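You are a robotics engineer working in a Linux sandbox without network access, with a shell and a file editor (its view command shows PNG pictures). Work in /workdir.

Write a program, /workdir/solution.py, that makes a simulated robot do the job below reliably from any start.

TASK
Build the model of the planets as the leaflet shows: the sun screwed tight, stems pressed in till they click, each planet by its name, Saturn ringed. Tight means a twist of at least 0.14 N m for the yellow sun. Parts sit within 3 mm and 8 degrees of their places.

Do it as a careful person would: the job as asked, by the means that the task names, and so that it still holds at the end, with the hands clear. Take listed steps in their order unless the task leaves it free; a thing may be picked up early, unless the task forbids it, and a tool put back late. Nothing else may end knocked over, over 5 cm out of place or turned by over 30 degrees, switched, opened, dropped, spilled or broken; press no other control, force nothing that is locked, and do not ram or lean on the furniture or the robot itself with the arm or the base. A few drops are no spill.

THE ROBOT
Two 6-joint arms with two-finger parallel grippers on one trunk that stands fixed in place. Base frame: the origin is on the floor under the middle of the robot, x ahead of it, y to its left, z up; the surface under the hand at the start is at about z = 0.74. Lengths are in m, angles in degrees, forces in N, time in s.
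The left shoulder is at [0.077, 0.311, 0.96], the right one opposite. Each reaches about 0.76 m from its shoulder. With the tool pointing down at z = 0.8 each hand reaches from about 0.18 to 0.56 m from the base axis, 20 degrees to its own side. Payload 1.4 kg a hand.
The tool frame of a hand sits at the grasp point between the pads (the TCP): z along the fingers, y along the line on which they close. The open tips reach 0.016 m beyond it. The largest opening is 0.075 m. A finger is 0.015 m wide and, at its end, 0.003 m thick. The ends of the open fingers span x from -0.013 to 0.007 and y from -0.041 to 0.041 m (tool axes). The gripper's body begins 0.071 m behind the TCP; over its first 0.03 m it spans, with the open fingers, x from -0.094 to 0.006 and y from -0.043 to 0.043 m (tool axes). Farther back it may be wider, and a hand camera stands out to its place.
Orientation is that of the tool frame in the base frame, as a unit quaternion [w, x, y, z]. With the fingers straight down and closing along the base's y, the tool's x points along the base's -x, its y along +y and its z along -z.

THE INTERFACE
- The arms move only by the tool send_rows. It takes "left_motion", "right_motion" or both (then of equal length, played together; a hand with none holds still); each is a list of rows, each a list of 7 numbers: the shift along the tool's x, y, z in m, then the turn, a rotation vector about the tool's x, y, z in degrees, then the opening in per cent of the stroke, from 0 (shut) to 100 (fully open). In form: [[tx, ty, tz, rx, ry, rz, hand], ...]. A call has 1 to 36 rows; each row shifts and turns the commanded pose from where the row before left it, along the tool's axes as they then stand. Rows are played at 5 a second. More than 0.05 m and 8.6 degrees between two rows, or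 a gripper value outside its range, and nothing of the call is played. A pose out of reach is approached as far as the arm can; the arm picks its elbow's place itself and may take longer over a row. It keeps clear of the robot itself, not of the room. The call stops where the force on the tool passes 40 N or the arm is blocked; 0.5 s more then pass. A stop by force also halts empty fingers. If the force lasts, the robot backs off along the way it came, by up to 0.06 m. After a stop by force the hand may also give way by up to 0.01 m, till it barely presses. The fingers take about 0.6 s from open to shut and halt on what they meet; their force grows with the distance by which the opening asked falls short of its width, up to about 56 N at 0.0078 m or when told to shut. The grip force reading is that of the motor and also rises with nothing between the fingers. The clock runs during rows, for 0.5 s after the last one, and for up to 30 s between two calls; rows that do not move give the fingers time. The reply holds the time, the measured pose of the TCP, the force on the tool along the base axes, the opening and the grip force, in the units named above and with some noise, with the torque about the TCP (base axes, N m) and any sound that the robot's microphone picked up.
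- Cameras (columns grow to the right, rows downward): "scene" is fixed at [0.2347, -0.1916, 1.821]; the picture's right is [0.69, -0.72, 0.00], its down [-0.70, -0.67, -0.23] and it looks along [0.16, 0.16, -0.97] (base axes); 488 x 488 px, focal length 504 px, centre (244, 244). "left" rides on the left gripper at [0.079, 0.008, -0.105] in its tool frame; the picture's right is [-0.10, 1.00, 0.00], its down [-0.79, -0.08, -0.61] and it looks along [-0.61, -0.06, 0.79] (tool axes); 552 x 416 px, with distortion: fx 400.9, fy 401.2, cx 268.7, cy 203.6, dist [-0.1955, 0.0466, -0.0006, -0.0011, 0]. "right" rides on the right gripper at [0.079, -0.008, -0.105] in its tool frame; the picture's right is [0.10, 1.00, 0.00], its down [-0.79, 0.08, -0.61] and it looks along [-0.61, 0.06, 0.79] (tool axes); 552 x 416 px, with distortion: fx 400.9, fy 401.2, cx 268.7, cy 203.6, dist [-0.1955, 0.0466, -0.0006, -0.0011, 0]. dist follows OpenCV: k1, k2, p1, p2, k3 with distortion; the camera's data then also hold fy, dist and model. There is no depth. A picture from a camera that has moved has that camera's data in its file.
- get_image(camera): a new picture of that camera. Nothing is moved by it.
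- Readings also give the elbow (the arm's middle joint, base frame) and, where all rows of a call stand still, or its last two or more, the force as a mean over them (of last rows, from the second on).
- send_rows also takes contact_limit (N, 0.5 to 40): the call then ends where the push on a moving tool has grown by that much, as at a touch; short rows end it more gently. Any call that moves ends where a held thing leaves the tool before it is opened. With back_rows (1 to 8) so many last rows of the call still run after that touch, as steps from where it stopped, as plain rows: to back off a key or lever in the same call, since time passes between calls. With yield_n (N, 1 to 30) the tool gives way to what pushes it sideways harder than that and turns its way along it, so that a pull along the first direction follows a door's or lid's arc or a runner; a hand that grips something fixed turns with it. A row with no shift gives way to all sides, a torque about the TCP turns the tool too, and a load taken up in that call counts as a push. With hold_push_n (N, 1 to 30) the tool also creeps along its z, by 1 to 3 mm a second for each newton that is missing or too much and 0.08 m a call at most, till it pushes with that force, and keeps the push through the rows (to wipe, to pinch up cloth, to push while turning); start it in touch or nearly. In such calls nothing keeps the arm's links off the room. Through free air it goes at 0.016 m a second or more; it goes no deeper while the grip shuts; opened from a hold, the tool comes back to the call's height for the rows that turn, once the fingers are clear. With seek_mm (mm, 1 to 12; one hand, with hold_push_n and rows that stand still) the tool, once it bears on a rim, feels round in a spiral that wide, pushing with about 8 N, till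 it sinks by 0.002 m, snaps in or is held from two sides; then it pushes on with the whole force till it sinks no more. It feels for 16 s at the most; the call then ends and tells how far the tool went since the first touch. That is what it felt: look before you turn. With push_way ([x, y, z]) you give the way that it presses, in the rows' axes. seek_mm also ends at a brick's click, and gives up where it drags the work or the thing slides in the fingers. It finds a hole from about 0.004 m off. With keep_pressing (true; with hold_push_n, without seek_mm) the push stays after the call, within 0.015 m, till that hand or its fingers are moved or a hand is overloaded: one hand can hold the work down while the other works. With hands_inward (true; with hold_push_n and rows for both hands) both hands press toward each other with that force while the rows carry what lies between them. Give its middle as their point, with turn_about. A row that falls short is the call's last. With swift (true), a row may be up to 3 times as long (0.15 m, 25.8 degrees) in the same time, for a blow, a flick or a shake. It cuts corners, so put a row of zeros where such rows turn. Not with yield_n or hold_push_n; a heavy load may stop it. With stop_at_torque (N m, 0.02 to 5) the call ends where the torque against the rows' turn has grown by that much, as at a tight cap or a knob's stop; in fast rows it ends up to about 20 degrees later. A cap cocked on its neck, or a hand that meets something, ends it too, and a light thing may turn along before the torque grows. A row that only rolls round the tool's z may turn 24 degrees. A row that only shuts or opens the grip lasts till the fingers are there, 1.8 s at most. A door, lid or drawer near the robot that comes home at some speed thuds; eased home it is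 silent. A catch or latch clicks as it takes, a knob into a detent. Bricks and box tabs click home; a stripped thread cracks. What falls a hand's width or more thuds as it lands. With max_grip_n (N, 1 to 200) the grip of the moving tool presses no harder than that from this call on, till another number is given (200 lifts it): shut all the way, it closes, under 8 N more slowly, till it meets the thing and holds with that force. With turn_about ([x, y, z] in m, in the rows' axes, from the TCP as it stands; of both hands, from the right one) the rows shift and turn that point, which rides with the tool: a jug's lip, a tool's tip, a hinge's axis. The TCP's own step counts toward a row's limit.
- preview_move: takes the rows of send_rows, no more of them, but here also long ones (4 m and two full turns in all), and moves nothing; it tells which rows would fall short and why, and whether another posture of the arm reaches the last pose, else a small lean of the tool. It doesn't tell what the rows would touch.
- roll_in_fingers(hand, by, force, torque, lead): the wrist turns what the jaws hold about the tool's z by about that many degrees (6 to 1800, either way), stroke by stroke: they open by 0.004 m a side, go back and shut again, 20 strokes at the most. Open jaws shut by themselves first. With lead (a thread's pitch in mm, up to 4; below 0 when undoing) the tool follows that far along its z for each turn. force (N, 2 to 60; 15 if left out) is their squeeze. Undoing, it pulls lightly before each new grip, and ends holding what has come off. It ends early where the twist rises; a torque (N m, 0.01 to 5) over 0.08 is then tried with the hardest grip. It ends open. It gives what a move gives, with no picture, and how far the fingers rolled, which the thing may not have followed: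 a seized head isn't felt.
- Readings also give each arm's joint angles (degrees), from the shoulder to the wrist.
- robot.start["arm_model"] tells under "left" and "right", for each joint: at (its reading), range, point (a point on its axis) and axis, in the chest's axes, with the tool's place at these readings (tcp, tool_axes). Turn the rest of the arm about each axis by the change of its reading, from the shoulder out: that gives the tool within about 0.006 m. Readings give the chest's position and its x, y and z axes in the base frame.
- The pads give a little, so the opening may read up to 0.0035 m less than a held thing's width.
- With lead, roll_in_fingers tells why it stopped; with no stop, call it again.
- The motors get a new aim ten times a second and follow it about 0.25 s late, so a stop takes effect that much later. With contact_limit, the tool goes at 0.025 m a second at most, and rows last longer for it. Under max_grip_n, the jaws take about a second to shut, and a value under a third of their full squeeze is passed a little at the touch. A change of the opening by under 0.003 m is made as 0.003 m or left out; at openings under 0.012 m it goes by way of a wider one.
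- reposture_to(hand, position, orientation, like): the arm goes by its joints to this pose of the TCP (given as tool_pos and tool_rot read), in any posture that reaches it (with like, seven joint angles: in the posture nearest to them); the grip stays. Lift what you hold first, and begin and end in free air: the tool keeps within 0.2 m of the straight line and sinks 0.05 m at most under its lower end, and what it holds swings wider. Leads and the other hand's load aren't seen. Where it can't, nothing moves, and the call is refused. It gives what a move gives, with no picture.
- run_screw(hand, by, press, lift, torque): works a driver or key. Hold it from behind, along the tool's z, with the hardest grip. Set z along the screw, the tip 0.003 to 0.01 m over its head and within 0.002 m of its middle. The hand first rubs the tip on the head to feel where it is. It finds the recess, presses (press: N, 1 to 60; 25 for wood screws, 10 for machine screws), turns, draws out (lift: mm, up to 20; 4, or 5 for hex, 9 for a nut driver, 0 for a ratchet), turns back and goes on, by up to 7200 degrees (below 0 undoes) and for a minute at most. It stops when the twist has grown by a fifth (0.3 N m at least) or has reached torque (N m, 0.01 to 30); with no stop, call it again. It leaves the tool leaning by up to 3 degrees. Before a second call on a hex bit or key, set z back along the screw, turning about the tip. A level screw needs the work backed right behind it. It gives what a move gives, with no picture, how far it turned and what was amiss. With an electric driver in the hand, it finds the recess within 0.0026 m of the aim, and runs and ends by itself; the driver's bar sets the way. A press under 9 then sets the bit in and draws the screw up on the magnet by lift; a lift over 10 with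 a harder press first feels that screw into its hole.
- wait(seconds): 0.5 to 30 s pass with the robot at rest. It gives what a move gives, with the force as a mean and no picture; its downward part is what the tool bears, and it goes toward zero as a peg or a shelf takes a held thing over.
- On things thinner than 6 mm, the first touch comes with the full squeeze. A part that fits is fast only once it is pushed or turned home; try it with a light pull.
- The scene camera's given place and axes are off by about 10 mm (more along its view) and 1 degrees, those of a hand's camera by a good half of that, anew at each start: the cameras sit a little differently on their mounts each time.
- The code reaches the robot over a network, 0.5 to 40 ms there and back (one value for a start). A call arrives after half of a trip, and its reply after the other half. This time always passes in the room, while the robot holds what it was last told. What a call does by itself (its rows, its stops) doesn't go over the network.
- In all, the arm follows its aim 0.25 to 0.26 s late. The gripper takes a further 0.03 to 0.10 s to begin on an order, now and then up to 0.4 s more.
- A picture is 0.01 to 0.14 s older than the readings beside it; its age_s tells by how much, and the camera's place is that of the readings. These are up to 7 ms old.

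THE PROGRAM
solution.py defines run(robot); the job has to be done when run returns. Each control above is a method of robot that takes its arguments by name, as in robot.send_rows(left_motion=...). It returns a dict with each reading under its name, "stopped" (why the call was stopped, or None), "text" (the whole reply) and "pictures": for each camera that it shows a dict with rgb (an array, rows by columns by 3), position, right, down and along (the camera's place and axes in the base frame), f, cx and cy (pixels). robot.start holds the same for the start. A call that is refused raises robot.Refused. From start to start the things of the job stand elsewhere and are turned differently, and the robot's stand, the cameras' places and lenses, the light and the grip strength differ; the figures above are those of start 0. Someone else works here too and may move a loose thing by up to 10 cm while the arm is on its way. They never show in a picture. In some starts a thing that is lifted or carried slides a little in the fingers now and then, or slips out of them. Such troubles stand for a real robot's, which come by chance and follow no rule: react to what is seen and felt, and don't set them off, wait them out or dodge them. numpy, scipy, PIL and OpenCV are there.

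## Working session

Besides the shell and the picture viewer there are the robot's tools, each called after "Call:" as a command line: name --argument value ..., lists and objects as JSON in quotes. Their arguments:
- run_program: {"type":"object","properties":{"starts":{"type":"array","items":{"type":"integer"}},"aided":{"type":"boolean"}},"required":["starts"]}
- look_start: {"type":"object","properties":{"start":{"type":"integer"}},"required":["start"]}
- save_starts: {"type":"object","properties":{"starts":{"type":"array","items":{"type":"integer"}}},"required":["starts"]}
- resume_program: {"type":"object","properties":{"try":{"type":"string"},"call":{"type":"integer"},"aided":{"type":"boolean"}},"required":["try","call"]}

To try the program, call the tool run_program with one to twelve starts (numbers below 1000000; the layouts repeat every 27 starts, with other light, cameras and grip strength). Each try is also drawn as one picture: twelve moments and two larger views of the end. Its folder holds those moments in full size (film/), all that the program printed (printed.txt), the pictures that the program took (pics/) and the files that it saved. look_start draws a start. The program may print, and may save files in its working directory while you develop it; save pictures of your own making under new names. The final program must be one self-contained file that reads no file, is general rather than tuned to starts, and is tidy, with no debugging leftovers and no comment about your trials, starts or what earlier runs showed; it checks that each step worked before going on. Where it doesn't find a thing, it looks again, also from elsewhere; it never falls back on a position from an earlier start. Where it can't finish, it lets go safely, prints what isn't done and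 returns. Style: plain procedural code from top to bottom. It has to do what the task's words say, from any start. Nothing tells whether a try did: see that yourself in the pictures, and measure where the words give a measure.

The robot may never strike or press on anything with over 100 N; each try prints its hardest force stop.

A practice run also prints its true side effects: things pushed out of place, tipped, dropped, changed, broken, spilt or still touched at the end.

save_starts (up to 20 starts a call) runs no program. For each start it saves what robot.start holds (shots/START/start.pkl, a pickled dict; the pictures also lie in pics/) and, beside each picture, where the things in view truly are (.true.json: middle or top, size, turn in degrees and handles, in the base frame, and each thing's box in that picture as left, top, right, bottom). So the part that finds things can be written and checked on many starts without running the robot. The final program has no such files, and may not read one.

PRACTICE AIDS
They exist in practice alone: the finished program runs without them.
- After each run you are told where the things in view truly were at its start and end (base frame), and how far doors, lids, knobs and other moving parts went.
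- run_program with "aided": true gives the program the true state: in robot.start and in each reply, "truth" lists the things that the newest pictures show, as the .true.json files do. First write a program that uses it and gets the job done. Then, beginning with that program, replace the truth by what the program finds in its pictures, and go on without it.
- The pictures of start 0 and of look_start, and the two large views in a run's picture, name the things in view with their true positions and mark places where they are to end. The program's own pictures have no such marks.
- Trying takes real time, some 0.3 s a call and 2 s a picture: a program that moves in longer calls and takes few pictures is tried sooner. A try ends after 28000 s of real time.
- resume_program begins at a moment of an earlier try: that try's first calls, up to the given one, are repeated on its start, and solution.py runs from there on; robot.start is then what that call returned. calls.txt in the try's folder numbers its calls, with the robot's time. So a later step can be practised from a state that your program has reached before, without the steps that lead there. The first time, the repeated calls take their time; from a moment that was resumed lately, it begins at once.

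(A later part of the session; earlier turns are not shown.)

```bash
cd /workdir/dev; cat m5_grip.py m6_drag.py m6_lying.py
```

```text
# ------------------------------------------------------------ choosing a pose

PAD_MIDDLE = -0.003
STEEPEST = 54
HULL = np.vstack([BODY, CAMERA])


def room_maps(*without):
    """The relief, widened by three margins."""
    heights = relief(without)
    return [cv2.dilate(heights, disc(margin)) for margin in (0.002, 0.008, 0.016)]


def height_over(heights, points):
    return (points[:, 2] - heights[cells_of(points)]).min()


def clearances(tool, gaps, maps):
    """How far the hand could sink from this pose, with narrow margins and with wide ones."""
    tips, hull = place(tool, np.vstack([finger for gap in gaps for finger in fingers(gap)])), place(tool, HULL)
    return [min(height_over(maps[wide], tips), height_over(maps[wide + 1], hull) - 0.003) for wide in (0, 1)]


def best_pose(hand, tools, gaps, maps, target, liked_tilt=14):
    """The cost and the pose of the best of these tool poses that is in reach and touches nothing."""
    options = []
    for tool in tools:
        room = min(joint_room(hand, tool), joint_room(hand, shifted(tool, 0.03 * UP)))
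        if room < -8:
            continue
        narrow, wide = clearances(tool, gaps, maps)
        sight = np.linspace(place(tool, [0.079, 0, -0.105]), target, 40)[:-6]
        if narrow > 0:
            roll = wrap(heading_of(tool) - radial(hand, tool[:3, 3]))
            options.append((0.15 * abs(roll) + 12 * (wide < 0) + 12 * (height_over(maps[1], sight) < 0)
                            + 0.4 * abs(tilt_of(tool) - liked_tilt) + 0.5 * max(25 - room, 0), tool))
    for cost, tool in sorted(options, key=lambda option: option[0]):
        if reachable(hand, tool, 4) and reachable(hand, shifted(tool, 0.03 * UP), 2):
            return cost, tool
    return np.inf, None


def close_views(hand, point, headings):
    """Views of a point along each of these headings that is in reach, from as near as there is room."""
    maps = room_maps()
    for heading in headings:
        for distance in (0.16, 0.2, 0.25):
            tools = [viewpoint(point, heading, tilt, distance) for tilt in range(0, 41, 10)]
            tools = [tool for tool in tools if clearances(tool, [STROKE], maps)[1] > 0.008]
            tool = best_pose(hand, tools, [STROKE], maps, point, liked_tilt=0)[1]
            if tool is not None:
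                travel(hand, tool)
                yield look(hand)
                break


def all_round(hand, point, tilt, held):
    return [tool_pose(point, radial(hand, point) + roll, tilt, held) for roll in range(-110, 111, 10)]


def grip_of(part, tilt):
    """The height on the part at which the fingers take it, and that point in the tool frame."""
    if part.kind in STEM_BODY:
        return STEM_BODY[part.kind] - 0.009, np.array([PAD_MIDDLE, 0, 0.009])
    sink = 0.0055 if part.kind == 'ring' else min(-part.shape.bottom - 0.003, 0.012)
    beyond_middle = (sink - 0.008 * np.sin(np.radians(abs(tilt)))) / np.cos(np.radians(tilt))
    return 0.0, np.array([PAD_MIDDLE, 0, 0.016 - np.clip(beyond_middle, 0.003, 0.010)])


def gaps_for(part):
    """The fingers' gap when they hold this part, and when they pass it."""
    return 2 * part.shape.radius, min(2 * part.shape.radius + 0.014, STROKE)


def plan_transfer(part, seat, without=()):
    """The hand and the pose with which to take a standing part so that it can be set on `seat`.
    If the part leans, the fingers are to straighten it."""
    take_maps, set_maps = room_maps(part), room_maps(part, *without)
    for hand in sorted(HANDS, key=lambda hand: norm((part.frame[:3, 3] - shoulder(hand))[:2])):
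        plans = []
        for tilt in range(0, 46, 5):
            height, held = grip_of(part, tilt)
            here, there = place(part.frame, height * UP), seat + height * UP
            tools = [tool for tool in all_round(hand, here, tilt, held)
                     if abs(part.frame[:3, 2] @ level(heading_of(tool))) < 0.12]
            cost, tool = best_pose(hand, tools, gaps_for(part), take_maps, here)
            if tool is not None:
                cost += best_pose(hand, all_round(hand, there, tilt, held), gaps_for(part), set_maps, seat)[0]
                plans.append((cost, tool))
        cost, tool = min(plans, key=lambda plan: plan[0], default=(np.inf, None))
        if cost < np.inf:
            return hand, tool
    raise Failed(f'no hand can bring the {part.kind} part to its place')


# --------------------------------------------------------- taking and holding

def carry(hand):
    """Move the held part's pose along with the tool."""
    part, tool = S.held[hand], tool_now(hand)
    way = tool @ inverse(part.carrier)
    turn = np.kron(np.eye(2), way[:3, :3])
    part.frame, part.doubt, part.carrier = way @ part.frame, turn @ part.doubt @ turn.T, tool
    return part


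def play_in_fingers(hand, turn, shift):
    """The covariance of a slip: turns about the tool's axes and shifts along them."""
    axes = np.kron(np.eye(2), tool_now(hand)[:3, :3])
    return axes @ spread_of(turn, shift) @ axes.T


def check_hold(hand):
    part = carry(hand)
    if gap_now(hand) < 2 * part.shape.radius - 0.009:
        raise Failed(f'the {part.kind} part slipped out of the fingers')
    return part


def watch(hand):
    """A new view, from which the held part's pose in the fingers is brought up to date."""
    view, part = look(hand), check_hold(hand)
    slip = play_in_fingers(hand, (0.01, 0.1, 0.01), (0.001, 0.0003, 0.001)) + spread_of(0, (0, 0, 0.004))
    fit, slid = [refit(view, part, part.doubt + play) for play in (play_in_fingers(hand, 0.001, 0.0001), slip)]
    if fit is None or slid is not None and slid.quality > fit.quality + 0.12:
        fit = slid
    if fit is not None:
        part.frame, part.doubt = fit.frame, fit.doubt
    return view


def relax(hand):
    """Take back the push that the command has built up."""
    follow(hand, [reading(hand)], 0.01, rest=1)


def come_to(hand, part, tool, opening, heights):
    """Bring the open fingers down to `tool`, which is kept in its place on the part as
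    views on the way show it. False if they don't show it."""
    offset, seen = tool[:3, 3] - middle_of(part), 0
    S.opening[hand] = opening
    travel(hand, shifted(tool, heights[0] * UP))
    for height in heights[1:] + (0,):
        seen += track(look(hand), part)
        if not seen:
            return False
        tool = pose(tool[:3, :3], middle_of(part) + offset)
        if not move(hand, shifted(tool, height * UP), 0.008):
            return False
        settle(hand, shifted(tool, height * UP), 0.0004 if height == 0 else 0.002)
    return True


def close_on(hand, part, force, width=None):
    """Shut the fingers on the part; False if they don't meet it."""
    grip(hand, 0, force)
    send(hand, [np.zeros(6)] * 2)
    if abs(gap_now(hand) + 0.001 - (width or 2 * part.shape.radius)) > 0.004:
        return False
    part.state, part.carrier, S.held[hand] = 'held', tool_now(hand), part
    across = part.carrier[:3, 1]
    if part.kind in STEM_BODY and width in (None, 0.012):
        part.frame = turned(part.frame, (across @ part.frame[:3, 2]) * np.cross(across, part.frame[:3, 2]), middle_of(part))
    part.frame = shifted(part.frame, across * (across @ (part.carrier[:3, 3] - middle_of(part))))
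    part.doubt = part.doubt + play_in_fingers(hand, 0.01, (0.0003, 0.0005, 0.0003))
    return True


def let_go(hand):
    """Open the fingers just clear of the part."""
    part = carry(hand)
    part.state, part.seen_from, S.held[hand] = 'loose', None, None
    part.doubt = part.doubt + spread_of(0.02, 0.001)
    grip(hand, gap_now(hand) + 0.015)
    return part


def rise(hand, height):
    """Go straight up, as far as the reach allows."""
    tool = tool_now(hand)
    while height > 0.01 and not reachable(hand, shifted(tool, height * UP), 0.5):
        height -= 0.005
    return move(hand, shifted(tool, height * UP), 0.008)


# -------------------------------------------------------------------- fitting

# Places round a seat at which a part is tried: millimetres, and degrees from the camera's line of sight.
TRIES = [(0, 0), (0, 0), (1.5, 0), (1.5, 180), (1.5, 90), (1.5, 270), (3, 0), (3, 180),
         (2.7, 45), (2.7, 135), (2.7, 225), (2.7, 315), (4.5, 0), (4.5, 180)]


def tool_over(hand, point, heading=None):
    """The tool pose that holds its part at this point, as upright as the camera's room allows."""
    part, tool = carry(hand), tool_now(hand)
    tool = axis_pose(point, UP) @ inverse(axis_pose(part.frame[:3, 3], part.frame[:3, 2])) @ tool
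    tool = turned(tool, np.radians(max(tilt_of(tool) - STEEPEST, 0)) * tool[:3, 1], point)
    if heading is not None:
        tool = turned(tool, np.radians(heading - heading_of(tool)) * UP, point)
    return tool


def locate(view, target):
    """Bring the pose of the thing that is to take the held part up to date from this view."""
    seen = target.state == 'placed' and see_board(view)
    if seen:
        pin(target, target.spot)
    return track(view, target) or seen


def bring(hand, target, seat_height):
    """Carry the held part high over its seat on `target`, see that this is still there, and come nearer."""
    for _ in range(3):
        part, seat = check_hold(hand), target.frame[:3, 3] + seat_height * UP
        tools = [tool_over(hand, seat, radial(hand, seat) + roll) for roll in range(-110, 111, 10)]
        tool = best_pose(hand, tools, gaps_for(part), room_maps(target), seat + part.shape.bottom * UP)[1]
        if tool is None:
            break
        height = max(TRAVEL_HEIGHT, relief().max() + tool[2, 3] - seat[2] - part.shape.bottom + 0.03)
        if target.state == 'placed':
            travel(hand, raised(hand, tool, height), height)
            if not see_board(watch(hand)):
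                raise Failed('the board is not where it was')
            pin(target, target.spot)
        if norm(target.frame[:3, 3] + seat_height * UP - seat) < 0.008:
            return travel(hand, shifted(tool, 0.045 * UP), height)
    raise Failed(f'the {S.held[hand].kind} part cannot be brought to its place')


def foot_of(part):
    return place(part.frame, part.shape.bottom * UP)


def miss_of(hand, target, height):
    """The way from the held part's foot to the point at this height over the target."""
    return target.frame[:3, 3] + height * UP - foot_of(carry(hand))


def at_ease(hand):
    """The command under which the tool stays where it is and presses on nothing."""
    return shifted(S.ease, reading(hand)[:3, 3])


def sight(hand, target):
    """Measure the held part and its target in a new view; False if it doesn't show the target."""
    return locate(watch(hand), target)


def hover(hand, target, rim):
    """Bring the held part down, upright, till its foot is close over the rim of its seat."""
    for height in (0.022, 0.011):
        if not sight(hand, target):
            raise Failed(f'the place for the {S.held[hand].kind} part is not in sight')
        tool = tool_over(hand, target.frame[:3, 3] + (rim + height - S.held[hand].shape.bottom) * UP)
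        follow(hand, [read_pose(hand, tool) @ inverse(reading(hand)) @ S.command[hand]], 0.005, rest=1)


def steer(hand, target, rim, offset=0):
    """Lower the foot to the rim in short steps, each of which centres it better, and note
    by how much the command leads the tool in free air."""
    leads, close = [], 0
    for step in range(24):
        if step % 3 == 0:
            sight(hand, target)
        miss = miss_of(hand, target, rim) + offset
        close += miss[2] > -0.0025
        if not close or not leads:
            leads.append(S.command[hand][:3, 3] - reading(hand)[:3, 3])
        if miss[2] > -0.0003 or close > 5:
            break
        wide = norm(miss[:2]) > 0.0007 - 0.3 * miss[2]
        nudge(hand, np.r_[np.clip(0.6 * miss[:2], -0.003, 0.003), 0 if wide else -0.002])
    S.ease = pose(S.command[hand][:3, :3], np.mean(leads, 0))


def push(hand, base, force, sway=0.0):
    """From the command `base`, press the held part down with this force, and with
    a sideways force that circles and grows to `sway`."""
    foot = base[:3, 3] + foot_of(carry(hand)) - tool_now(hand)[:3, 3]
    steps = np.arange(34 if sway else 1)
    sideways = np.interp(steps, [0, 1, 29, 33], [0, 0.3 * sway, sway, 0])[:, None] * level(36 * steps)
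    return follow(hand, [pushing(hand, base, side - force * UP, foot) for side in sideways],
                  0.014 if sway else 0.006, rest=1)


def has_sunk(hand, target, rim, depth, offset):
    sight(hand, target)
    miss = miss_of(hand, target, rim)
    return miss[2] > depth and norm((miss + offset / 2)[:2]) < 0.002 + norm(offset) / 2


def insert(hand, target, rim, depth):
    """Bring the held part's foot to this depth under the rim of its seat, trying round the seat if need be."""
    S.heard = ''
    hover(hand, target, rim)
    heading = heading_of(tool_now(hand))
    for distance, angle in TRIES:
        offset = 0.001 * distance * level(heading + angle)
        steer(hand, target, rim, offset)
        base = at_ease(hand)
        if norm((miss_of(hand, target, rim) + offset)[:2]) < 0.002:
            for force, sway in ((4, 0), (5, 3)):
                push(hand, base, force, sway)
                if has_sunk(hand, target, rim, depth, offset):
                    return
        follow(hand, [at_ease(hand), shifted(base, 0.011 * UP)], 0.005, rest=1)
    raise Failed(f'the {S.held[hand].kind} part did not go into its place')


def ease_off(hand):
    follow(hand, [at_ease(hand)], 0.006, rest=1)


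def seat_part(hand, target, rim, depth, pushes):
    """Press the held part on into its seat, with one of these pushes after the other, till it is this deep."""
    for force, sway in pushes:
        push(hand, at_ease(hand), force, sway)
        sight(hand, target)
        if miss_of(hand, target, rim)[2] > depth:
            break
    deep = miss_of(hand, target, rim)[2] > depth - 0.001
    ease_off(hand)
    if not deep:
        raise Failed(f'the {S.held[hand].kind} part did not go all the way into its place')


def press_home(hand):
    """Press the held part down, harder and harder, till it clicks; False if it doesn't."""
    for force in (4, 5):
        push(hand, at_ease(hand), force)
    base, foot = at_ease(hand), foot_of(carry(hand))
    for force in range(8, 33, 3):
        if clicked() or not push(hand, base, force) or norm((foot_of(carry(hand)) - foot)[:2]) > 0.006:
            break
    follow(hand, [base], 0.006, rest=1)
    return clicked()


def clicked():
    return 'snap' in S.heard or 'click' in S.heard


# ------------------------------------------------- drawing the board into reach

TRAIL = 0.24


def board_points(posts, yaws, points):
    """Where these points of the board lie for each place of its post and each yaw."""
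    along, across = level(yaws)[..., None, :2], level(yaws + 90)[..., None, :2]
    return posts[..., None, :] + (points[:, :1] - POST[0]) * along + points[:, 1:2] * across


def awkwardness(posts, yaws):
    """How badly the holes and the post lie for the two hands."""
    spots = board_points(posts, yaws, np.array(list(HOLES.values()) + [POST[:2]]))
    left, right = [norm(spots - shoulder(hand)[:2]) for hand in HANDS]
    excess = np.concatenate([left[..., :-1] - 0.50, right[..., :-1] - 0.51, 3 * (left[..., -1:] - 0.45),
                             2 * (0.24 - spots[..., 0]), 0.24 - left, 0.24 - right], -1)
    return 100 * norm(np.maximum(excess, 0))


def plan_drag():
    """The next stroke of the best two-legged way for the post, behind which the board
    trails; None where no way is worth it."""
    heights = ground()
    for part in S.parts:
        if part.state != 'placed':
            heights[cells_of(place(part.frame, part.shape.skin))] = CLUTTER_TOP
    free = np.float32(ndimage.distance_transform_edt(heights < TABLE + 0.002) * CELL)
    sides = np.linspace(-1, 1, 25)
    edge = BOARD_HALF * np.vstack([np.c_[sides, side + 0 * sides] for side in (-1, 1)]
                                  + [np.c_[side + 0 * sides, sides][::2] for side in (-1, 1)])
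    post, yaw = place(S.board, POST)[:2], bearing(S.board[:3, 0])
    start_room = free[cells_of(board_points(post, np.array(yaw), edge))].min()
    random, mean, spread = np.random.default_rng(0), np.zeros((2, 2)), 0.12
    for _ in range(4):
        legs = mean + spread * random.normal(size=(1500, 2, 2))
        legs[0] = mean
        posts, yaws, cost = np.tile(post, (len(legs), 1)), np.full(len(legs), yaw), 8 * norm(legs).sum(1)
        for step in np.repeat(np.moveaxis(legs, 1, 0) / 12, 12, 0):
            yaws = yaws - np.degrees((step * level(yaws + 90)[:, :2]).sum(1) / TRAIL)
            posts = posts + step
            room = free[cells_of(board_points(posts, yaws, edge))].min(1)
            cost += 60 * np.maximum(min(start_room + 0.005, 0.02) - room, 0) + 20 * (room < min(start_room, 0.004))
        cost += awkwardness(posts, yaws)
        mean, spread = legs[cost.argmin()], spread / 2.5
    if cost.min() > awkwardness(post, np.array(yaw)) - 2:
        return None
    stroke = mean[0] if norm(mean[0]) > 0.025 else mean.sum(0)
    return np.r_[stroke * min(1, 0.09 / norm(stroke)), 0]


def drag_post(stroke):
    """Take the post, or the sun that is screwed to it, and move it by this stroke."""
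    post = S.placed['post']
    handle, height, ahead, gaps = ((S.placed['sun'], 0, 0.004, (0.054, 0.072)) if 'sun' in S.placed
                                   else (post, 0.019, 0.011, (0.014, 0.04)))
    point, held, maps = place(handle.frame, height * UP), [PAD_MIDDLE, 0, ahead], room_maps(post, handle)
    plans = []
    for hand in HANDS:
        for tilt in range(0, 56, 5):
            tools = [tool for tool in all_round(hand, point, tilt, held)[7:-7]
                     if joint_room(hand, shifted(tool, 1.2 * stroke)) > 5
                     and clearances(shifted(tool, stroke), gaps[:1], maps)[0] > 0]
            cost, tool = best_pose(hand, tools, gaps, maps, point)
            plans.append((cost + 8 * (hand != S.hand), hand, tool))
    _, hand, tool = min(plans, key=lambda plan: plan[0])
    if tool is None:
        raise Failed('the board lies out of reach')
    use(hand)
    S.hand = hand
    if come_to(hand, handle, tool, gaps[1], (0.04, 0.015)):
        grip(hand, 0, 25)
        goal = tool_now(hand)[:3, 3] + stroke
        nudge(hand, stroke, 0.008)
        for _ in range(2):
            nudge(hand, np.clip(goal - tool_now(hand)[:3, 3], -0.025, 0.025), 0.008)
        relax(hand)
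        moved = (tool_now(hand)[:3, 3] - goal + stroke) * [1, 1, 0]
        turn = -(moved @ S.board[:3, 1]) / TRAIL
        set_board(shifted(turned(S.board, turn * UP, point), moved))
        grip(hand, gaps[1])
    rise(hand, 0.04)
    S.opening[hand] = STROKE
    chart(find_board(hand))


def bring_board_near():
    for _ in range(8):
        stroke = plan_drag()
        if stroke is None:
            return
        drag_post(stroke)


# --------------------------------------------------------------- a lying stem

SLANTS = (-34, -31, -28)


def tip_hold(tilt):
    """The point of the tool that holds the axis of a lying stem, with the fingertips just off the floor."""
    return np.array([PAD_MIDDLE + 0.00012 * tilt, 0, 0.0108 + 0.00007 * abs(tilt)])


def slant_pick(hand, point, heading, maps):
    """The pose that takes a lying stem at this point of its axis, leaning toward its foot; or None."""
    tools = [tool_pose(point, heading, tilt, tip_hold(tilt)) for tilt in SLANTS]
    return best_pose(hand, tools, (0.012, 0.026), maps, point, liked_tilt=SLANTS[0])[1]


def clear_spot(hand, near):
    """A place on the bare table where a stem, laid across the arm's way, can be taken from both ends."""
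    maps = room_maps()
    free = ndimage.distance_transform_edt(maps[0] < TABLE + 0.002) * CELL
    spots = [shoulder(hand) * [1, 1, 0] + reach * level(angle) + (TABLE + 0.006) * UP
             for reach in np.arange(0.22, 0.43, 0.02) for angle in range(-70, 71, 5)]
    spots.sort(key=lambda spot: 0.1 * norm(spot - near) - min(free[cells_of(spot)], 0.08))
    for spot in spots:
        if free[cells_of(spot)] > 0.04 and all(
                slant_pick(hand, spot, radial(hand, spot) + side, maps) is not None for side in (-90, 90)):
            return spot
    raise Failed('there is no clear place on the table')


def put_down(hand, roll=0):
    """Set what the hand holds gently on a clear place of the table."""
    part, tool = carry(hand), tool_now(hand)
    middle, spot = middle_of(part), clear_spot(hand, tool[:3, 3])
    lowest = min(place(part.frame, part.shape.skin)[:, 2].min(), place(tool, FINGER)[:, 2].min())
    tool = turned(tool, np.radians(radial(hand, spot) + roll - heading_of(tool)) * UP, middle)
    tool = shifted(tool, np.r_[(spot - middle)[:2], TABLE + 0.0005 - lowest])
    travel(hand, shifted(tool, 0.015 * UP))
    move(hand, tool, 0.004)
    settle(hand, tool, 0.0015, 3)
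    let_go(hand)
    rise(hand, 0.03)


def lying_grips(hand, stem):
    """The poses and widths with which to take a stem where it lies, the best first: across its body,
    or by a rim across a pin, end to end, or with the fingertips over the rim."""
    middle, maps, plans = middle_of(stem), room_maps(stem), []
    half, length = STEM_BODY[stem.kind] / 2, stem.shape.top - stem.shape.bottom
    ways = [(0, 0.012, shift, 0) for shift in (0, -0.006, 0.006, -0.012, 0.012)]
    ways += [(90, length, shift, 0) for shift in (0, 0.003, 0.005, -0.005, -0.008) if length < STROKE - 0.01]
    ways += [(0, 0.0055, shift, 0) for shift in (half + 0.011, -half - 0.018)]
    ways += [(0, 0.012, 0, lift) for lift in (0.003, 0.0055)]
    for rank, (turn, width, shift, lift) in enumerate(ways):
        headings = bearing(stem.frame[:3, 2]) + turn + np.array([0, 180])
        tools = [tool_pose(middle + shift * level(heading) + lift * UP, heading, tilt, tip_hold(tilt))
                 for heading in headings for tilt in range(-10, 31, 10) if abs(tilt * shift) < 0.13]
        cost, tool = best_pose(hand, tools, (width, width + 0.01), maps, middle, liked_tilt=0)
        if tool is not None:
            plans.append((cost + 5 * rank, tool, width))
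    return [plan[1:] for plan in sorted(plans, key=lambda plan: plan[0])]


def lay_out(hand, stem):
    """Move a lying stem to a clear place, across the arm's way."""
    grips = lying_grips(hand, stem)
    if not grips:
        raise Failed('the loose stem cannot be taken where it lies')
    tool, width = grips[S.setbacks % min(len(grips), 3)]
    if not (come_to(hand, stem, tool, width + 0.01, (0.05, 0.02)) and close_on(hand, stem, 20, width)):
        raise Failed('the loose stem was missed')
    rise(hand, 0.03)
    roll = wrap(heading_of(tool) - radial(hand, tool[:3, 3]))
    put_down(hand, 0 if width > 0.012 else np.copysign(90, roll))
    forget(stem)
    return search(stem.kind, middle_of(stem))


def examine(hand, stem):
    """Measure a lying stem from its sides. True if its pins, of which the foot is the longer, can be told apart."""
    middle, axis = middle_of(stem), stem.frame[:3, 2]
    guesses = [new_part(stem.kind, axis_pose(middle - STEM_BODY[stem.kind] / 2 * way, way), 0.05, 0.003)
               for way in (axis, -axis)]
    S.opening[hand] = STROKE
    views = list(close_views(hand, middle, bearing(axis) + np.array([60, 90, 120, -120, -90, -60])))
    forget(stem)
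    worths = [sum(track(view, guess) * guess.quality for view in views) for guess in guesses]
    if max(worths) == 0:
        raise Failed('the loose stem is not where it was')
    vars(stem).update(vars(guesses[np.argmax(worths)]))
    S.parts.append(stem)
    return min(worths) < 0.9 * max(worths) and floor_at(middle) == TABLE


def take_lying(hand, stem):
    """Take a lying stem with the fingers leaning far toward its foot."""
    for _ in range(3):
        if examine(hand, stem):
            point = place(stem.frame, (STEM_BODY[stem.kind] - 0.009) * UP)
            tool = slant_pick(hand, point, bearing(stem.frame[:3, 2]), room_maps(stem))
            if tool is not None:
                if not (come_to(hand, stem, shifted(tool, -0.002 * UP), 0.026, (0.05, 0.02))
                        and close_on(hand, stem, 200)):
                    break
                rise(hand, 0.04)
                return
        stem = lay_out(hand, stem)
    raise Failed('the loose stem could not be taken')


def empty_rack_hole(hand, kind, tilt):
    """The empty hole of this kind's rack that has the most room for a hand that leans so."""
    maps, plans = room_maps(), []
    for index in range(len(RACK_HOLES)):
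        point = rack_hole(kind, index)[:3, 3]
        if all(part.state == 'held' or norm((middle_of(part) - point)[:2]) > 0.015 for part in S.parts):
            tools = all_round(hand, point + (STEM_BODY[kind] - 0.009) * UP, tilt, tip_hold(SLANTS[0]))
            plans.append((best_pose(hand, tools, (0.012, 0.026), maps, point)[0] + 3 * index, index))
    cost, index = min(plans, default=(np.inf, None))
    if cost == np.inf:
        raise Failed('there is no free hole in the racks')
    return new_part('rack hole', rack_hole(kind, index), 0.01, 0.003)


def put_in_rack(hand, hole):
    bring(hand, hole, 0)
    insert(hand, hole, 0, 0.003)
    seat_part(hand, hole, 0, 0.009, [(5, 0), (5, 2), (5, 3), (7, 3)])
    stem = let_go(hand)
    rise(hand, 0.035)
    stem.frame, stem.doubt, stem.state = axis_pose(hole.frame[:3, 3], UP), spread_of(0.03, 0.002), 'racked'


def stand_up(stem):
    """Stand a lying stem in its rack, from where it can be taken like the others."""
    hand = 'left'
    use(hand)
    hole = empty_rack_hole(hand, stem.kind, STEEPEST)
    views = close_views(hand, hole.frame[:3, 3], radial(hand, hole.frame[:3, 3]) + np.array([-45, 45, 0]))
    if not sum(hole_is_empty(view, hole) for view in views):
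        raise Failed('the rack is not where it was')
    take_lying(hand, stem)
    put_in_rack(hand, hole)
```

```bash
cd /workdir/dev; cat m7_build.py m8_begin.py harness.py xlib.py xlog.py xfull.py
```

```text
# ------------------------------------------------------------------- building

def next_part(kind):
    """A part of this kind that is yet to be built in."""
    parts = [part for state in ('racked', 'loose') for part in S.parts if (part.kind, part.state) == (kind, state)]
    return parts[0] if parts else search(kind, S.last_seen.get(kind, S.tray[:3, 3]))


def fetch(kind, target, seat_height):
    """Take a part of this kind and carry it to a place over its seat on `target`; returns the hand."""
    part = next_part(kind)
    if kind in STEM_BODY and part.state == 'loose':
        stand_up(part)
        part = next_part(kind)
    hand, tool = plan_transfer(part, target.frame[:3, 3] + seat_height * UP, [target])
    use(hand)
    if not come_to(hand, part, tool, gaps_for(part)[1], (0.05, 0.02)):
        raise Failed(f'the {kind} part is not where it was')
    if not close_on(hand, part, 20 if kind == 'ring' else 200):
        raise Failed(f'the {kind} part was missed')
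    rise(hand, 0.04)
    watch(hand)
    bring(hand, target, seat_height)
    return hand


def shows(view, part):
    """Whether this view shows the part in its place on the board."""
    if not see_board(view):
        return False
    probe = new_part(part.kind, part.frame, 0.03, 0.0015, 'placed')
    return track(view, probe) and norm((probe.frame - part.frame)[:3, 3]) < 0.003 and lean_of(probe.frame) < 7


def confirm(hand, name, views=()):
    """Check in these views, or else in close ones, that this part is in its place; forget it if it isn't."""
    part = S.placed[name]
    headings = radial(hand, middle_of(part)) + np.array([0, 50, -50, 95, -95])
    if not any(shows(view, part) for view in chain(views, close_views(hand, middle_of(part), headings))):
        forget(S.placed.pop(name))
        raise Failed(f'{name} is not in its place')


def leave(hand, name, spot):
    """Let go of the held part at this spot of the board, lift the hand and check that the part stays."""
    S.placed[name] = pin(let_go(hand), spot)
    rise(hand, 0.035)
    confirm(hand, name, [look(hand)])


def set_stem(name, kind):
    target = pin(new_part('hole', np.eye(4)), hole(name))
    hand = fetch(kind, target, 0)
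    insert(hand, target, 0, 0.003)
    if not press_home(hand):
        raise Failed(f'the stem for {name} did not click')
    leave(hand, name + ' stem', hole(name))


def set_planet(name):
    stem = S.placed[name + ' stem']
    seat = STEM_BODY[stem.kind] - SHAPES[name].bottom
    hand = fetch(name, stem, seat)
    insert(hand, stem, stem.shape.top, 0.003)
    seat_part(hand, stem, stem.shape.top, 0.0065, [(8, 0), (8, 2), (12, 0), (16, 0)])
    leave(hand, name, stem.spot + seat * UP)


def set_ring():
    saturn = S.placed['Saturn']
    hand = fetch('ring', saturn, 0.002)
    hover(hand, saturn, 0.008)
    steer(hand, saturn, 0.006)
    seat_part(hand, saturn, 0, -0.0015, [(2.5, 0), (3, 1.5), (4, 2)])
    leave(hand, 'ring', saturn.spot + 0.002 * UP)


def set_sun():
    post = S.placed['post']
    hand = fetch('sun', post, SUN_LOOSE)
    insert(hand, post, post.shape.top, 0.0021)
    seat_part(hand, post, post.shape.top, 0.0028, [(5, 0), (5, 2)])
    leave(hand, 'loose sun', POST + SUN_LOOSE * UP)


# ----------------------------------------------------------- screwing the sun

def round_sun(hand, sun, roll):
    """The pose of the upright hand round the sun."""
    centre = sun.frame[:3, 3]
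    return tool_pose(centre, radial(hand, centre) + roll, 0, (PAD_MIDDLE, 0, 0.004))


def roll_round(hand, sun, first, last, rest=0):
    """Roll the hand about the sun's axis; returns the torque against a clockwise turn."""
    rolls = np.linspace(first, last, 2 + int(abs(last - first) / 6.5))
    if not follow_on(hand, [read_pose(hand, round_sun(hand, sun, roll)) for roll in rolls], rest):
        raise Failed('the hand was stopped at the sun')
    return S.reply[hand + '_ft_torque'][2]


def measure_sun(hand, sun):
    """Bring the sun's height on its post up to date from a new view."""
    view = look(hand)
    probe = new_part('sun', sun.frame, 0.01, 0.003, 'placed')
    before = sun.frame[:3, 3]
    if see_board(view) and track(view, probe):
        height = place(inverse(S.board), probe.frame[:3, 3])[2]
        pin(sun, POST + np.clip(height, SUN_TIGHT, SUN_LOOSE) * UP)
    if norm(sun.frame[:3, 3] - before) > 0.008:
        raise Failed('the sun is not where it was')


def take_sun(hand, sun, first, last, force):
    """Roll the open hand back from `first` to `last` and shut it on the sun, pressing a little."""
    roll_round(hand, sun, first, last, 1)
    measure_sun(hand, sun)
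    settle(hand, round_sun(hand, sun, last), 0.001, 3)
    grip(hand, 0, force)
    if abs(gap_now(hand) - 2 * sun.shape.radius) > 0.005:
        raise Failed('the sun was missed')
    nudge(hand, -0.002 * UP)


def release_sun(hand):
    relax(hand)
    grip(hand, 0.072)


def turn_sun(hand, sun, first, last, step, limit):
    """Turn the held sun step by step till the torque passes the limit. Returns the last roll and the torques."""
    roll, torques = first, []
    while abs(last - roll) > 0.5 and max(torques, default=0) < limit:
        start, roll = roll, roll + np.clip(last - roll, -step, step)
        torques.append(roll_round(hand, sun, start, roll, 2 * (step < 5)))
    release_sun(hand)
    return roll, torques


def screw_sun():
    """Run the sun down in a grip that slips at its seat, then tighten it to twice the torque asked."""
    sun = S.placed['loose sun']
    hand = max(HANDS, key=lambda hand: min(joint_room(hand, round_sun(hand, sun, roll)) for roll in (-60, 0, 60)))
    use(hand)
    if not come_to(hand, sun, round_sun(hand, sun, 0), 0.072, (0.05, 0.02)):
        raise Failed('the sun is not where it was')
    pin(sun, sun.spot)
    roll, running = 0, [0.07] * 3
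    for _ in range(22):
        take_sun(hand, sun, roll, 105, 8)
        free = np.median(running)
        roll, torques = turn_sun(hand, sun, 105, -105, 30, free + 0.12)
        running += torques
        if torques[-1] < free + 0.12:
            continue
        take_sun(hand, sun, roll, roll := max(roll, -40), 25)
        if sun.spot[2] > SUN_TIGHT + 0.003:
            roll = turn_sun(hand, sun, roll, 105, 210, np.inf)[0]
            continue
        roll, torques = turn_sun(hand, sun, roll, roll - 45, 1.2, free + 0.28)
        if torques[-1] >= free + 0.28:
            rise(hand, 0.05)
            S.placed['sun'] = pin(sun, POST + SUN_TIGHT * UP)
            return
    raise Failed('the sun did not come tight')


# -------------------------------------------------------------------- the job

def begin(robot):
    S.robot, S.reply, S.heard = robot, robot.start, ''
    S.command = {hand: reading(hand) for hand in HANDS}
    S.opening = {hand: STROKE for hand in HANDS}
    S.held = {hand: None for hand in HANDS}
    S.errors = {hand: np.zeros(len(ERROR_SPREAD)) for hand in HANDS}
    S.mount, S.cast = {}, {}
    for hand in HANDS:
        picture = robot.start['pictures'][hand]
        u, _, v = np.linalg.svd(np.array([picture['right'], picture['down'], picture['along']]).T)
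        S.mount[hand] = inverse(reading(hand)) @ pose(u @ v, picture['position'])
    S.views, S.sightings, S.fingertips, S.epoch = [], [], {}, 0
    S.board, S.tray = flat_pose(0.46, 0.07, 0), None
    S.placed = {'post': pin(new_part('post', np.eye(4)), POST)}
    S.parts, S.last_seen, S.setbacks, S.hand = [], {}, 0, 'left'


def still_needed(kind):
    """How many parts of this kind are neither built in nor known."""
    return (4 if kind in STEM_BODY else 1) - sum(part.kind == kind for part in S.parts)


def take_stock():
    """Find the board and the parts that are not built in, and map the table. The first time,
    the hands are calibrated on the way."""
    for part in [part for part in S.parts if part.state != 'placed']:
        forget(part)
    S.bare, S.low, S.tray = np.zeros(GRID.shape[:2], bool), np.zeros(GRID.shape[:2], bool), None
    views = {}
    for hand in ('right', 'left'):
        S.opening[hand] = STROKE
        if hand in S.fingertips:
            use(hand)
            S.views.append(find_board(hand))
        else:
            calibrate(hand)
        views[hand] = list(survey(hand))
        S.views += views[hand]
        if hand == 'right':
            park(hand)
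    S.parts = [pin(S.placed['post'], POST)] + [part for part in S.parts if part.kind != 'post']
    close = find_tray(views['left'])
    for kind in ['sun', 'ring', *ROWS, *HOLES]:
        for _ in range(still_needed(kind)):
            if kind in HOLES:
                adopt(views['right'], kind)
            elif kind in ROWS or not adopt(close, kind):
                adopt(close + views['left'], kind)
    for view in S.views + close:
        chart(view)
    S.views.clear()


def set_aside(hand):
    """Put what the hand holds where it can be taken again: a stem in its rack, else on the table."""
    part = S.held[hand]
    if part.kind in STEM_BODY and lean_of(part.frame) < 20:
        try:
            return put_in_rack(hand, empty_rack_hole(hand, part.kind, tilt_of(tool_now(hand))))
        except Failed:
            rise(hand, 0.04)
    put_down(hand)


def free_hands():
    """Lift the hands clear, and empty them."""
    for hand in HANDS:
        relax(hand)
        if S.held[hand] is not None and gap_now(hand) < 0.003:
            let_go(hand)
        if S.held[hand] is None:
            grip(hand, max(S.opening[hand], gap_now(hand) + 0.012))
        rise(hand, 0.04 * (tool_now(hand)[2, 3] < 0.88))
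        if S.held[hand] is not None:
            set_aside(hand)


def persist(step, *arguments):
    """Do a step; after a setback, look at everything anew and try again."""
    for attempt in range(5):
        try:
            if attempt:
                free_hands()
                if step is not take_stock:
                    take_stock()
                if step not in (take_stock, bring_board_near, screw_sun):
                    bring_board_near()
            return step(*arguments)
        except (Failed, S.robot.Refused) as setback:
            S.setbacks += 1
            print('Setback:', setback)
    raise Failed('a step failed five times')


def steps():
    """The leaflet's steps in their order: what each one places, and how."""
    yield 'loose sun', set_sun
    yield 'sun', screw_sun
    for kind, names in ROWS.items():
        for name in names:
            yield name + ' stem', set_stem, name, kind
    for name in ROWS['long']:
        yield name, set_planet, name
    yield 'ring', set_ring
    for name in ROWS['short']:
        yield name, set_planet, name


def inspect():
    """Look the model over once more; parts that are not in their places are forgotten."""
    hand = 'right'
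    use(hand)
    S.opening[hand] = STROKE
    views = list(views_of(hand, S.board[:3, 3], [(0, 15, 0.3), (45, 15, 0.28), (-45, 15, 0.28)]))
    for name in ('ring', *HOLES):
        if name in S.placed:
            confirm(hand, name, views)


def run(robot):
    begin(robot)
    try:
        persist(take_stock)
        persist(bring_board_near)
        for _ in range(3):
            for name, *step in steps():
                if name not in S.placed:
                    persist(*step)
            persist(inspect)
            if all(name in S.placed for name, *_ in steps()):
                break
    except Failed as trouble:
        print('Giving up:', trouble)
    try:
        free_hands()
        for hand in HANDS:
            park(hand)
    except (Failed, robot.Refused) as trouble:
        print('The hands could not be cleared:', trouble)
    missing = [name for name, *_ in steps() if name not in S.placed]
    print('Not done: ' + ', '.join(missing) if missing else 'The model is built.')
import pickle as _pk, time as _tm
np.set_printoptions(precision=4, suppress=True, linewidth=200)
_look = look
_N = [0]
def look(hand):
    import sys
    v = _look(hand); _N[0] += 1; v.n = _N[0]
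    f = sys._getframe(1); who = []
    while f and len(who) < 3 and f.f_code.co_name != 'run': who.append(f.f_code.co_name); f = f.f_back
    v.who = '<'.join(who)
    d = {k: x for k, x in vars(v).items() if k not in ('rgb', 'bright', 'blue', 'root', 'grain', 'tints')}
    d['rgb8'] = _RAW[0]; d['board'] = S.board; d['t'] = S.reply['t']; d['truth'] = _RAW[1]; d['call'] = _CALLS[0]
    d['extra'] = {k: getattr(S, k) for k in ('parts', 'held', 'placed', 'tray', 'cast', 'errors', 'mount') if hasattr(S, k)}
    _pk.dump(d, open(f'v{v.n:03d}.pkl', 'wb'))
    return v
_RAW = [None, None]; _CALLS = [0]
class _Rob:
    def __init__(s, r): s.r = r; s.start = r.start; s.Refused = r.Refused
    def __getattr__(s, k):
        f = getattr(s.r, k)
        def g(**a):
            o = f(**a); _CALLS[0] += 1
            if k == 'get_image': _RAW[0] = o['pictures'][a['camera']]['rgb']
            _RAW[1] = o.get('truth', _RAW[1])
            return o
        return g
def checkpoint(name):
    d = {k: x for k, x in vars(S).items() if k not in ('robot',)}
    d['views'] = []; d['sightings'] = []; d['fingertips'] = {}; d['reply'] = {k: x for k, x in S.reply.items() if k != 'pictures'}; d['heard'] = ''
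    _pk.dump((d, _CALLS[0], _N[0]), open(f'ck_{name}.pkl', 'wb')); print('checkpoint', name, 'call', _CALLS[0], 't', S.reply['t'])
def restore(robot, path):
    d, c, n = _pk.load(open(path, 'rb')); vars(S).update(d); S.robot = robot; _CALLS[0] = c; _N[0] = n

def _mm(v): return str((np.asarray(v) * 1e3).round(1)).replace('  ', ' ')
def _log(*a): print(f"[{S.reply['t']:.0f} c{_CALLS[0]}]", *a)
_track = track
def track(view, part):
    import sys
    f0 = part.frame; r = _track(view, part)
    if sys._getframe(1).f_code.co_name not in ('spot', 'racked_stem', 'hole_is_empty', '<listcomp>'):
        d = view.tool[:3, :3].T @ (part.frame[:3, 3] - f0[:3, 3])
        _log(f"v{view.n} {part.kind}/{part.state} {'ok' if r else 'FAIL'} q{part.quality:.2f} s{part.in_sight:.2f} at{_mm(part.frame[:3, 3])} d{_mm(d)} lean{lean_of(part.frame):.1f} intool{_mm(place(inverse(view.tool), part.frame[:3, 3]))}")
    return r
_send = send
def send(hand, rows, **o):
    r = _send(hand, rows, **o)
    if not r or set(o) - {'contact_limit'} or 'ound' in S.reply['text'][-300:]:
        R = S.reply; t = R['text']
        _log(hand[0], {k: v for k, v in o.items() if k != 'push_way'}, 'stop:', R['stopped'], 'F', R[hand + '_ft_force'], 'gap', R[hand + '_finger_gap'], 'tool', _mm(tool_now(hand)[:3, 3]), f"tilt{tilt_of(tool_now(hand)):.1f}", 'cmd-read', _mm(S.command[hand][:3, 3] - reading(hand)[:3, 3]), [k + ':' + str(v) for k, v in R.items() if k not in ('text', 'pictures', 't', 'stopped', 'truth') and not k.startswith(('left', 'right', 'chest'))])
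    return r
_travel = travel
def travel(hand, tool, *a):
    import sys
    _travel(hand, tool, *a)
    if sys._getframe(1).f_code.co_name not in ('views_of', 'park'): _log('travel', hand[0], _mm(tool[:3, 3]), f"head{heading_of(tool):.0f} tilt{tilt_of(tool):.0f} room{joint_room(hand, reading(hand)):.0f}")
def inventory():
    _log('board', _mm(S.board[:3, 3]), round(bearing(S.board[:3, 0]), 1), 'parts', ' '.join(f"{p.kind}{(middle_of(p) * 1e3).round().astype(int)}" for p in S.parts))
_watch = watch
def watch(hand):
    p = carry(hand); f0 = p.frame; Q = []
    global refit
    _r = refit
    def refit(v, q, d):
        f = _r(v, q, d); Q.append(f"{q.quality:.2f}{'' if f else '!'}"); return f
    try: v = _watch(hand)
    finally: refit = _r
    _log(f"v{v.n} {p.kind}/held q{'/'.join(Q)} s{p.in_sight:.2f} d{_mm(v.tool[:3, :3].T @ (p.frame[:3, 3] - f0[:3, 3]))} lean{lean_of(p.frame):.1f} intool{_mm(place(inverse(v.tool), p.frame[:3, 3]))} gap{gap_now(hand)}")
    return v
def fixup():
    S.parts=[p for p in S.parts if not (p.kind in STEM_BODY and p.state=='racked') and p.kind!='post']
    S.placed['post']=pin(new_part('post',np.eye(4)),POST); S.parts.append(S.placed['post'])
    S.tray=flat_pose(.55,.3593,-2.185,RACK_TOP)
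    for k,i in [('long',0),('long',1),('long',2),('long',3),('short',1),('short',2),('short',3)]:
        p=new_part(k,rack_hole(k,i),0.02,0.002,'racked'); p.slot=k,i; S.parts.append(p)
def take1(part,seat,without,force):
    hand,tool=plan_transfer(part,seat,without)
    use(hand)
    ok=come_to(hand,part,tool,gaps_for(part)[1],(0.05,0.02)); _log('come',ok)
    ok=ok and close_on(hand,part,force); _log('close',ok,gap_now(hand))
    rise(hand,0.04); watch(hand)
    return hand
def st(tag,hand,target,h):
    p=carry(hand); R=S.reply; tip=place(p.frame,p.shape.bottom*UP)
    _log(tag,'off',_mm(tip-target.frame[:3,3]-(h+p.shape.bottom)*UP),f'lean{lean_of(p.frame):.1f}','F',R[hand+'_ft_force'],'T',R[hand+'_ft_torque'],'lead',(posture(hand,S.command[hand])[0]-posture(hand,reading(hand))[0]).round(1),R['stopped'] or '',[l for l in R['text'].split('\n') if not l.startswith(('left','right','chest','t:'))])
def servo(hand,target,h,height,n=5,tol=0.0006):
    for k in range(n):
        locate(watch(hand),target); p=carry(hand)
        miss=target.frame[:3,3]+(h+height+p.shape.bottom)*UP-place(p.frame,p.shape.bottom*UP)
        st('servo',hand,target,h)
        if norm(miss[:2])<tol and abs(miss[2])<0.001: return
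        settle(hand,shifted(tool_now(hand),miss),0.0004)
def ramp(hand,target,h,forces,base=None):
    base=S.command[hand] if base is None else base; p=carry(hand); tip=place(p.frame,p.shape.bottom*UP)-tool_now(hand)[:3,3]
    for f in forces:
        follow(hand,[pushing(hand,base,-f*UP,base[:3,3]+tip)],0.003); st(f'push{f}',hand,target,h)
    return base
_nudge=nudge
def nudge(h,shift,*a,**o):
    r=_nudge(h,shift,*a,**o)
    if S.held[h] is not None and hasattr(S,'tgt'): _log('  nudge',_mm(shift),'off',_mm(-miss_of(h,*S.tgt)),'F',S.reply[h+'_ft_force'])
    return r
_insert=insert
def insert(hand,target,rim,depth):
    S.tgt=target,rim; t0=S.reply['t']; _insert(hand,target,rim,depth); _log('IN',S.held[hand].kind,round(S.reply['t']-t0))
_push=push
def push(h,b,f,sway=0):
    r=_push(h,b,f,sway); st(f'push{f}/{sway}',h,S.tgt[0],S.tgt[1]-S.held[h].shape.bottom); return r
_has_sunk=has_sunk
def has_sunk(h,t,r,d,o):
    x=_has_sunk(h,t,r,d,o); _log('sunk?',x,_mm(-miss_of(h,t,r)),'est',_mm(middle_of(carry(h))),'true',_true(carry(h))); return x
def _true(p):
    c=[t for t in (_RAW[1] or []) if isinstance(t,dict) and 'centre' in t]
    t=min(c,key=lambda t:norm(np.array(t['centre'])-middle_of(p)),default=None)
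    return t and (t['name'],t['centre'],t['tilt'])
_persist=persist
def persist(step,*a):
    t0=S.reply['t']; r=_persist(step,*a); n=step.__name__+''.join('_'+x for x in a[:1])
    _log('DONE',n,round(S.reply['t']-t0),'s, wall',round(_tm.time()-_T0)); checkpoint(n); return r
_T0=_tm.time()
_take_stock=take_stock
def take_stock():
    _take_stock(); inventory()
_turn_sun=turn_sun
def turn_sun(hand,sun,*a):
    r=_turn_sun(hand,sun,*a); _log('turn',a[:3],round(r[0]),np.round(r[1],2),'h',round(sun.spot[2]*1e3,1),'yaw',round(bearing(S.board[:3,0]),1)); return r
_seat_part=seat_part
def seat_part(h,t,r,d,p):
    S.tgt=t,r
    try: _seat_part(h,t,r,d,p)
    finally: _log('SEAT',S.held[h].kind,_mm(-miss_of(h,t,r)),_true(carry(h)))
_shows=shows
def shows(v,p):
    r=_shows(v,p); _log('shows',p.kind,v.n,r); return r
_Failed=Failed
class Failed(_Failed):
    def __init__(s,m):
        import traceback
        super().__init__(m); _log('FAILED',m,'<'.join(f.name for f in traceback.extract_stack()[-2:-7:-1]))
_run=run
def run(robot): _run(_Rob(robot))
def go_on(robot,path,fix=None):
    global begin,persist
    def begin(r):
        restore(r,path); S.fingertips={h:None for h in HANDS}
        if fix: fix()
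    p=persist
    def persist(step,*a):
        if step.__name__ not in ('take_stock','bring_board_near'): return p(step,*a)
    _run(_Rob(robot))
def oldkeys():
    S.setbacks=0; S.last_seen={}
    for n in HOLES:
        if n in S.placed and S.placed[n].kind in STEM_BODY: S.placed[n+' stem']=S.placed.pop(n)
    for p in S.parts:
        if p.state=='placed' and p.kind in BALLS: S.placed[p.kind]=p
    S.placed['loose sun']=S.placed['sun']
```

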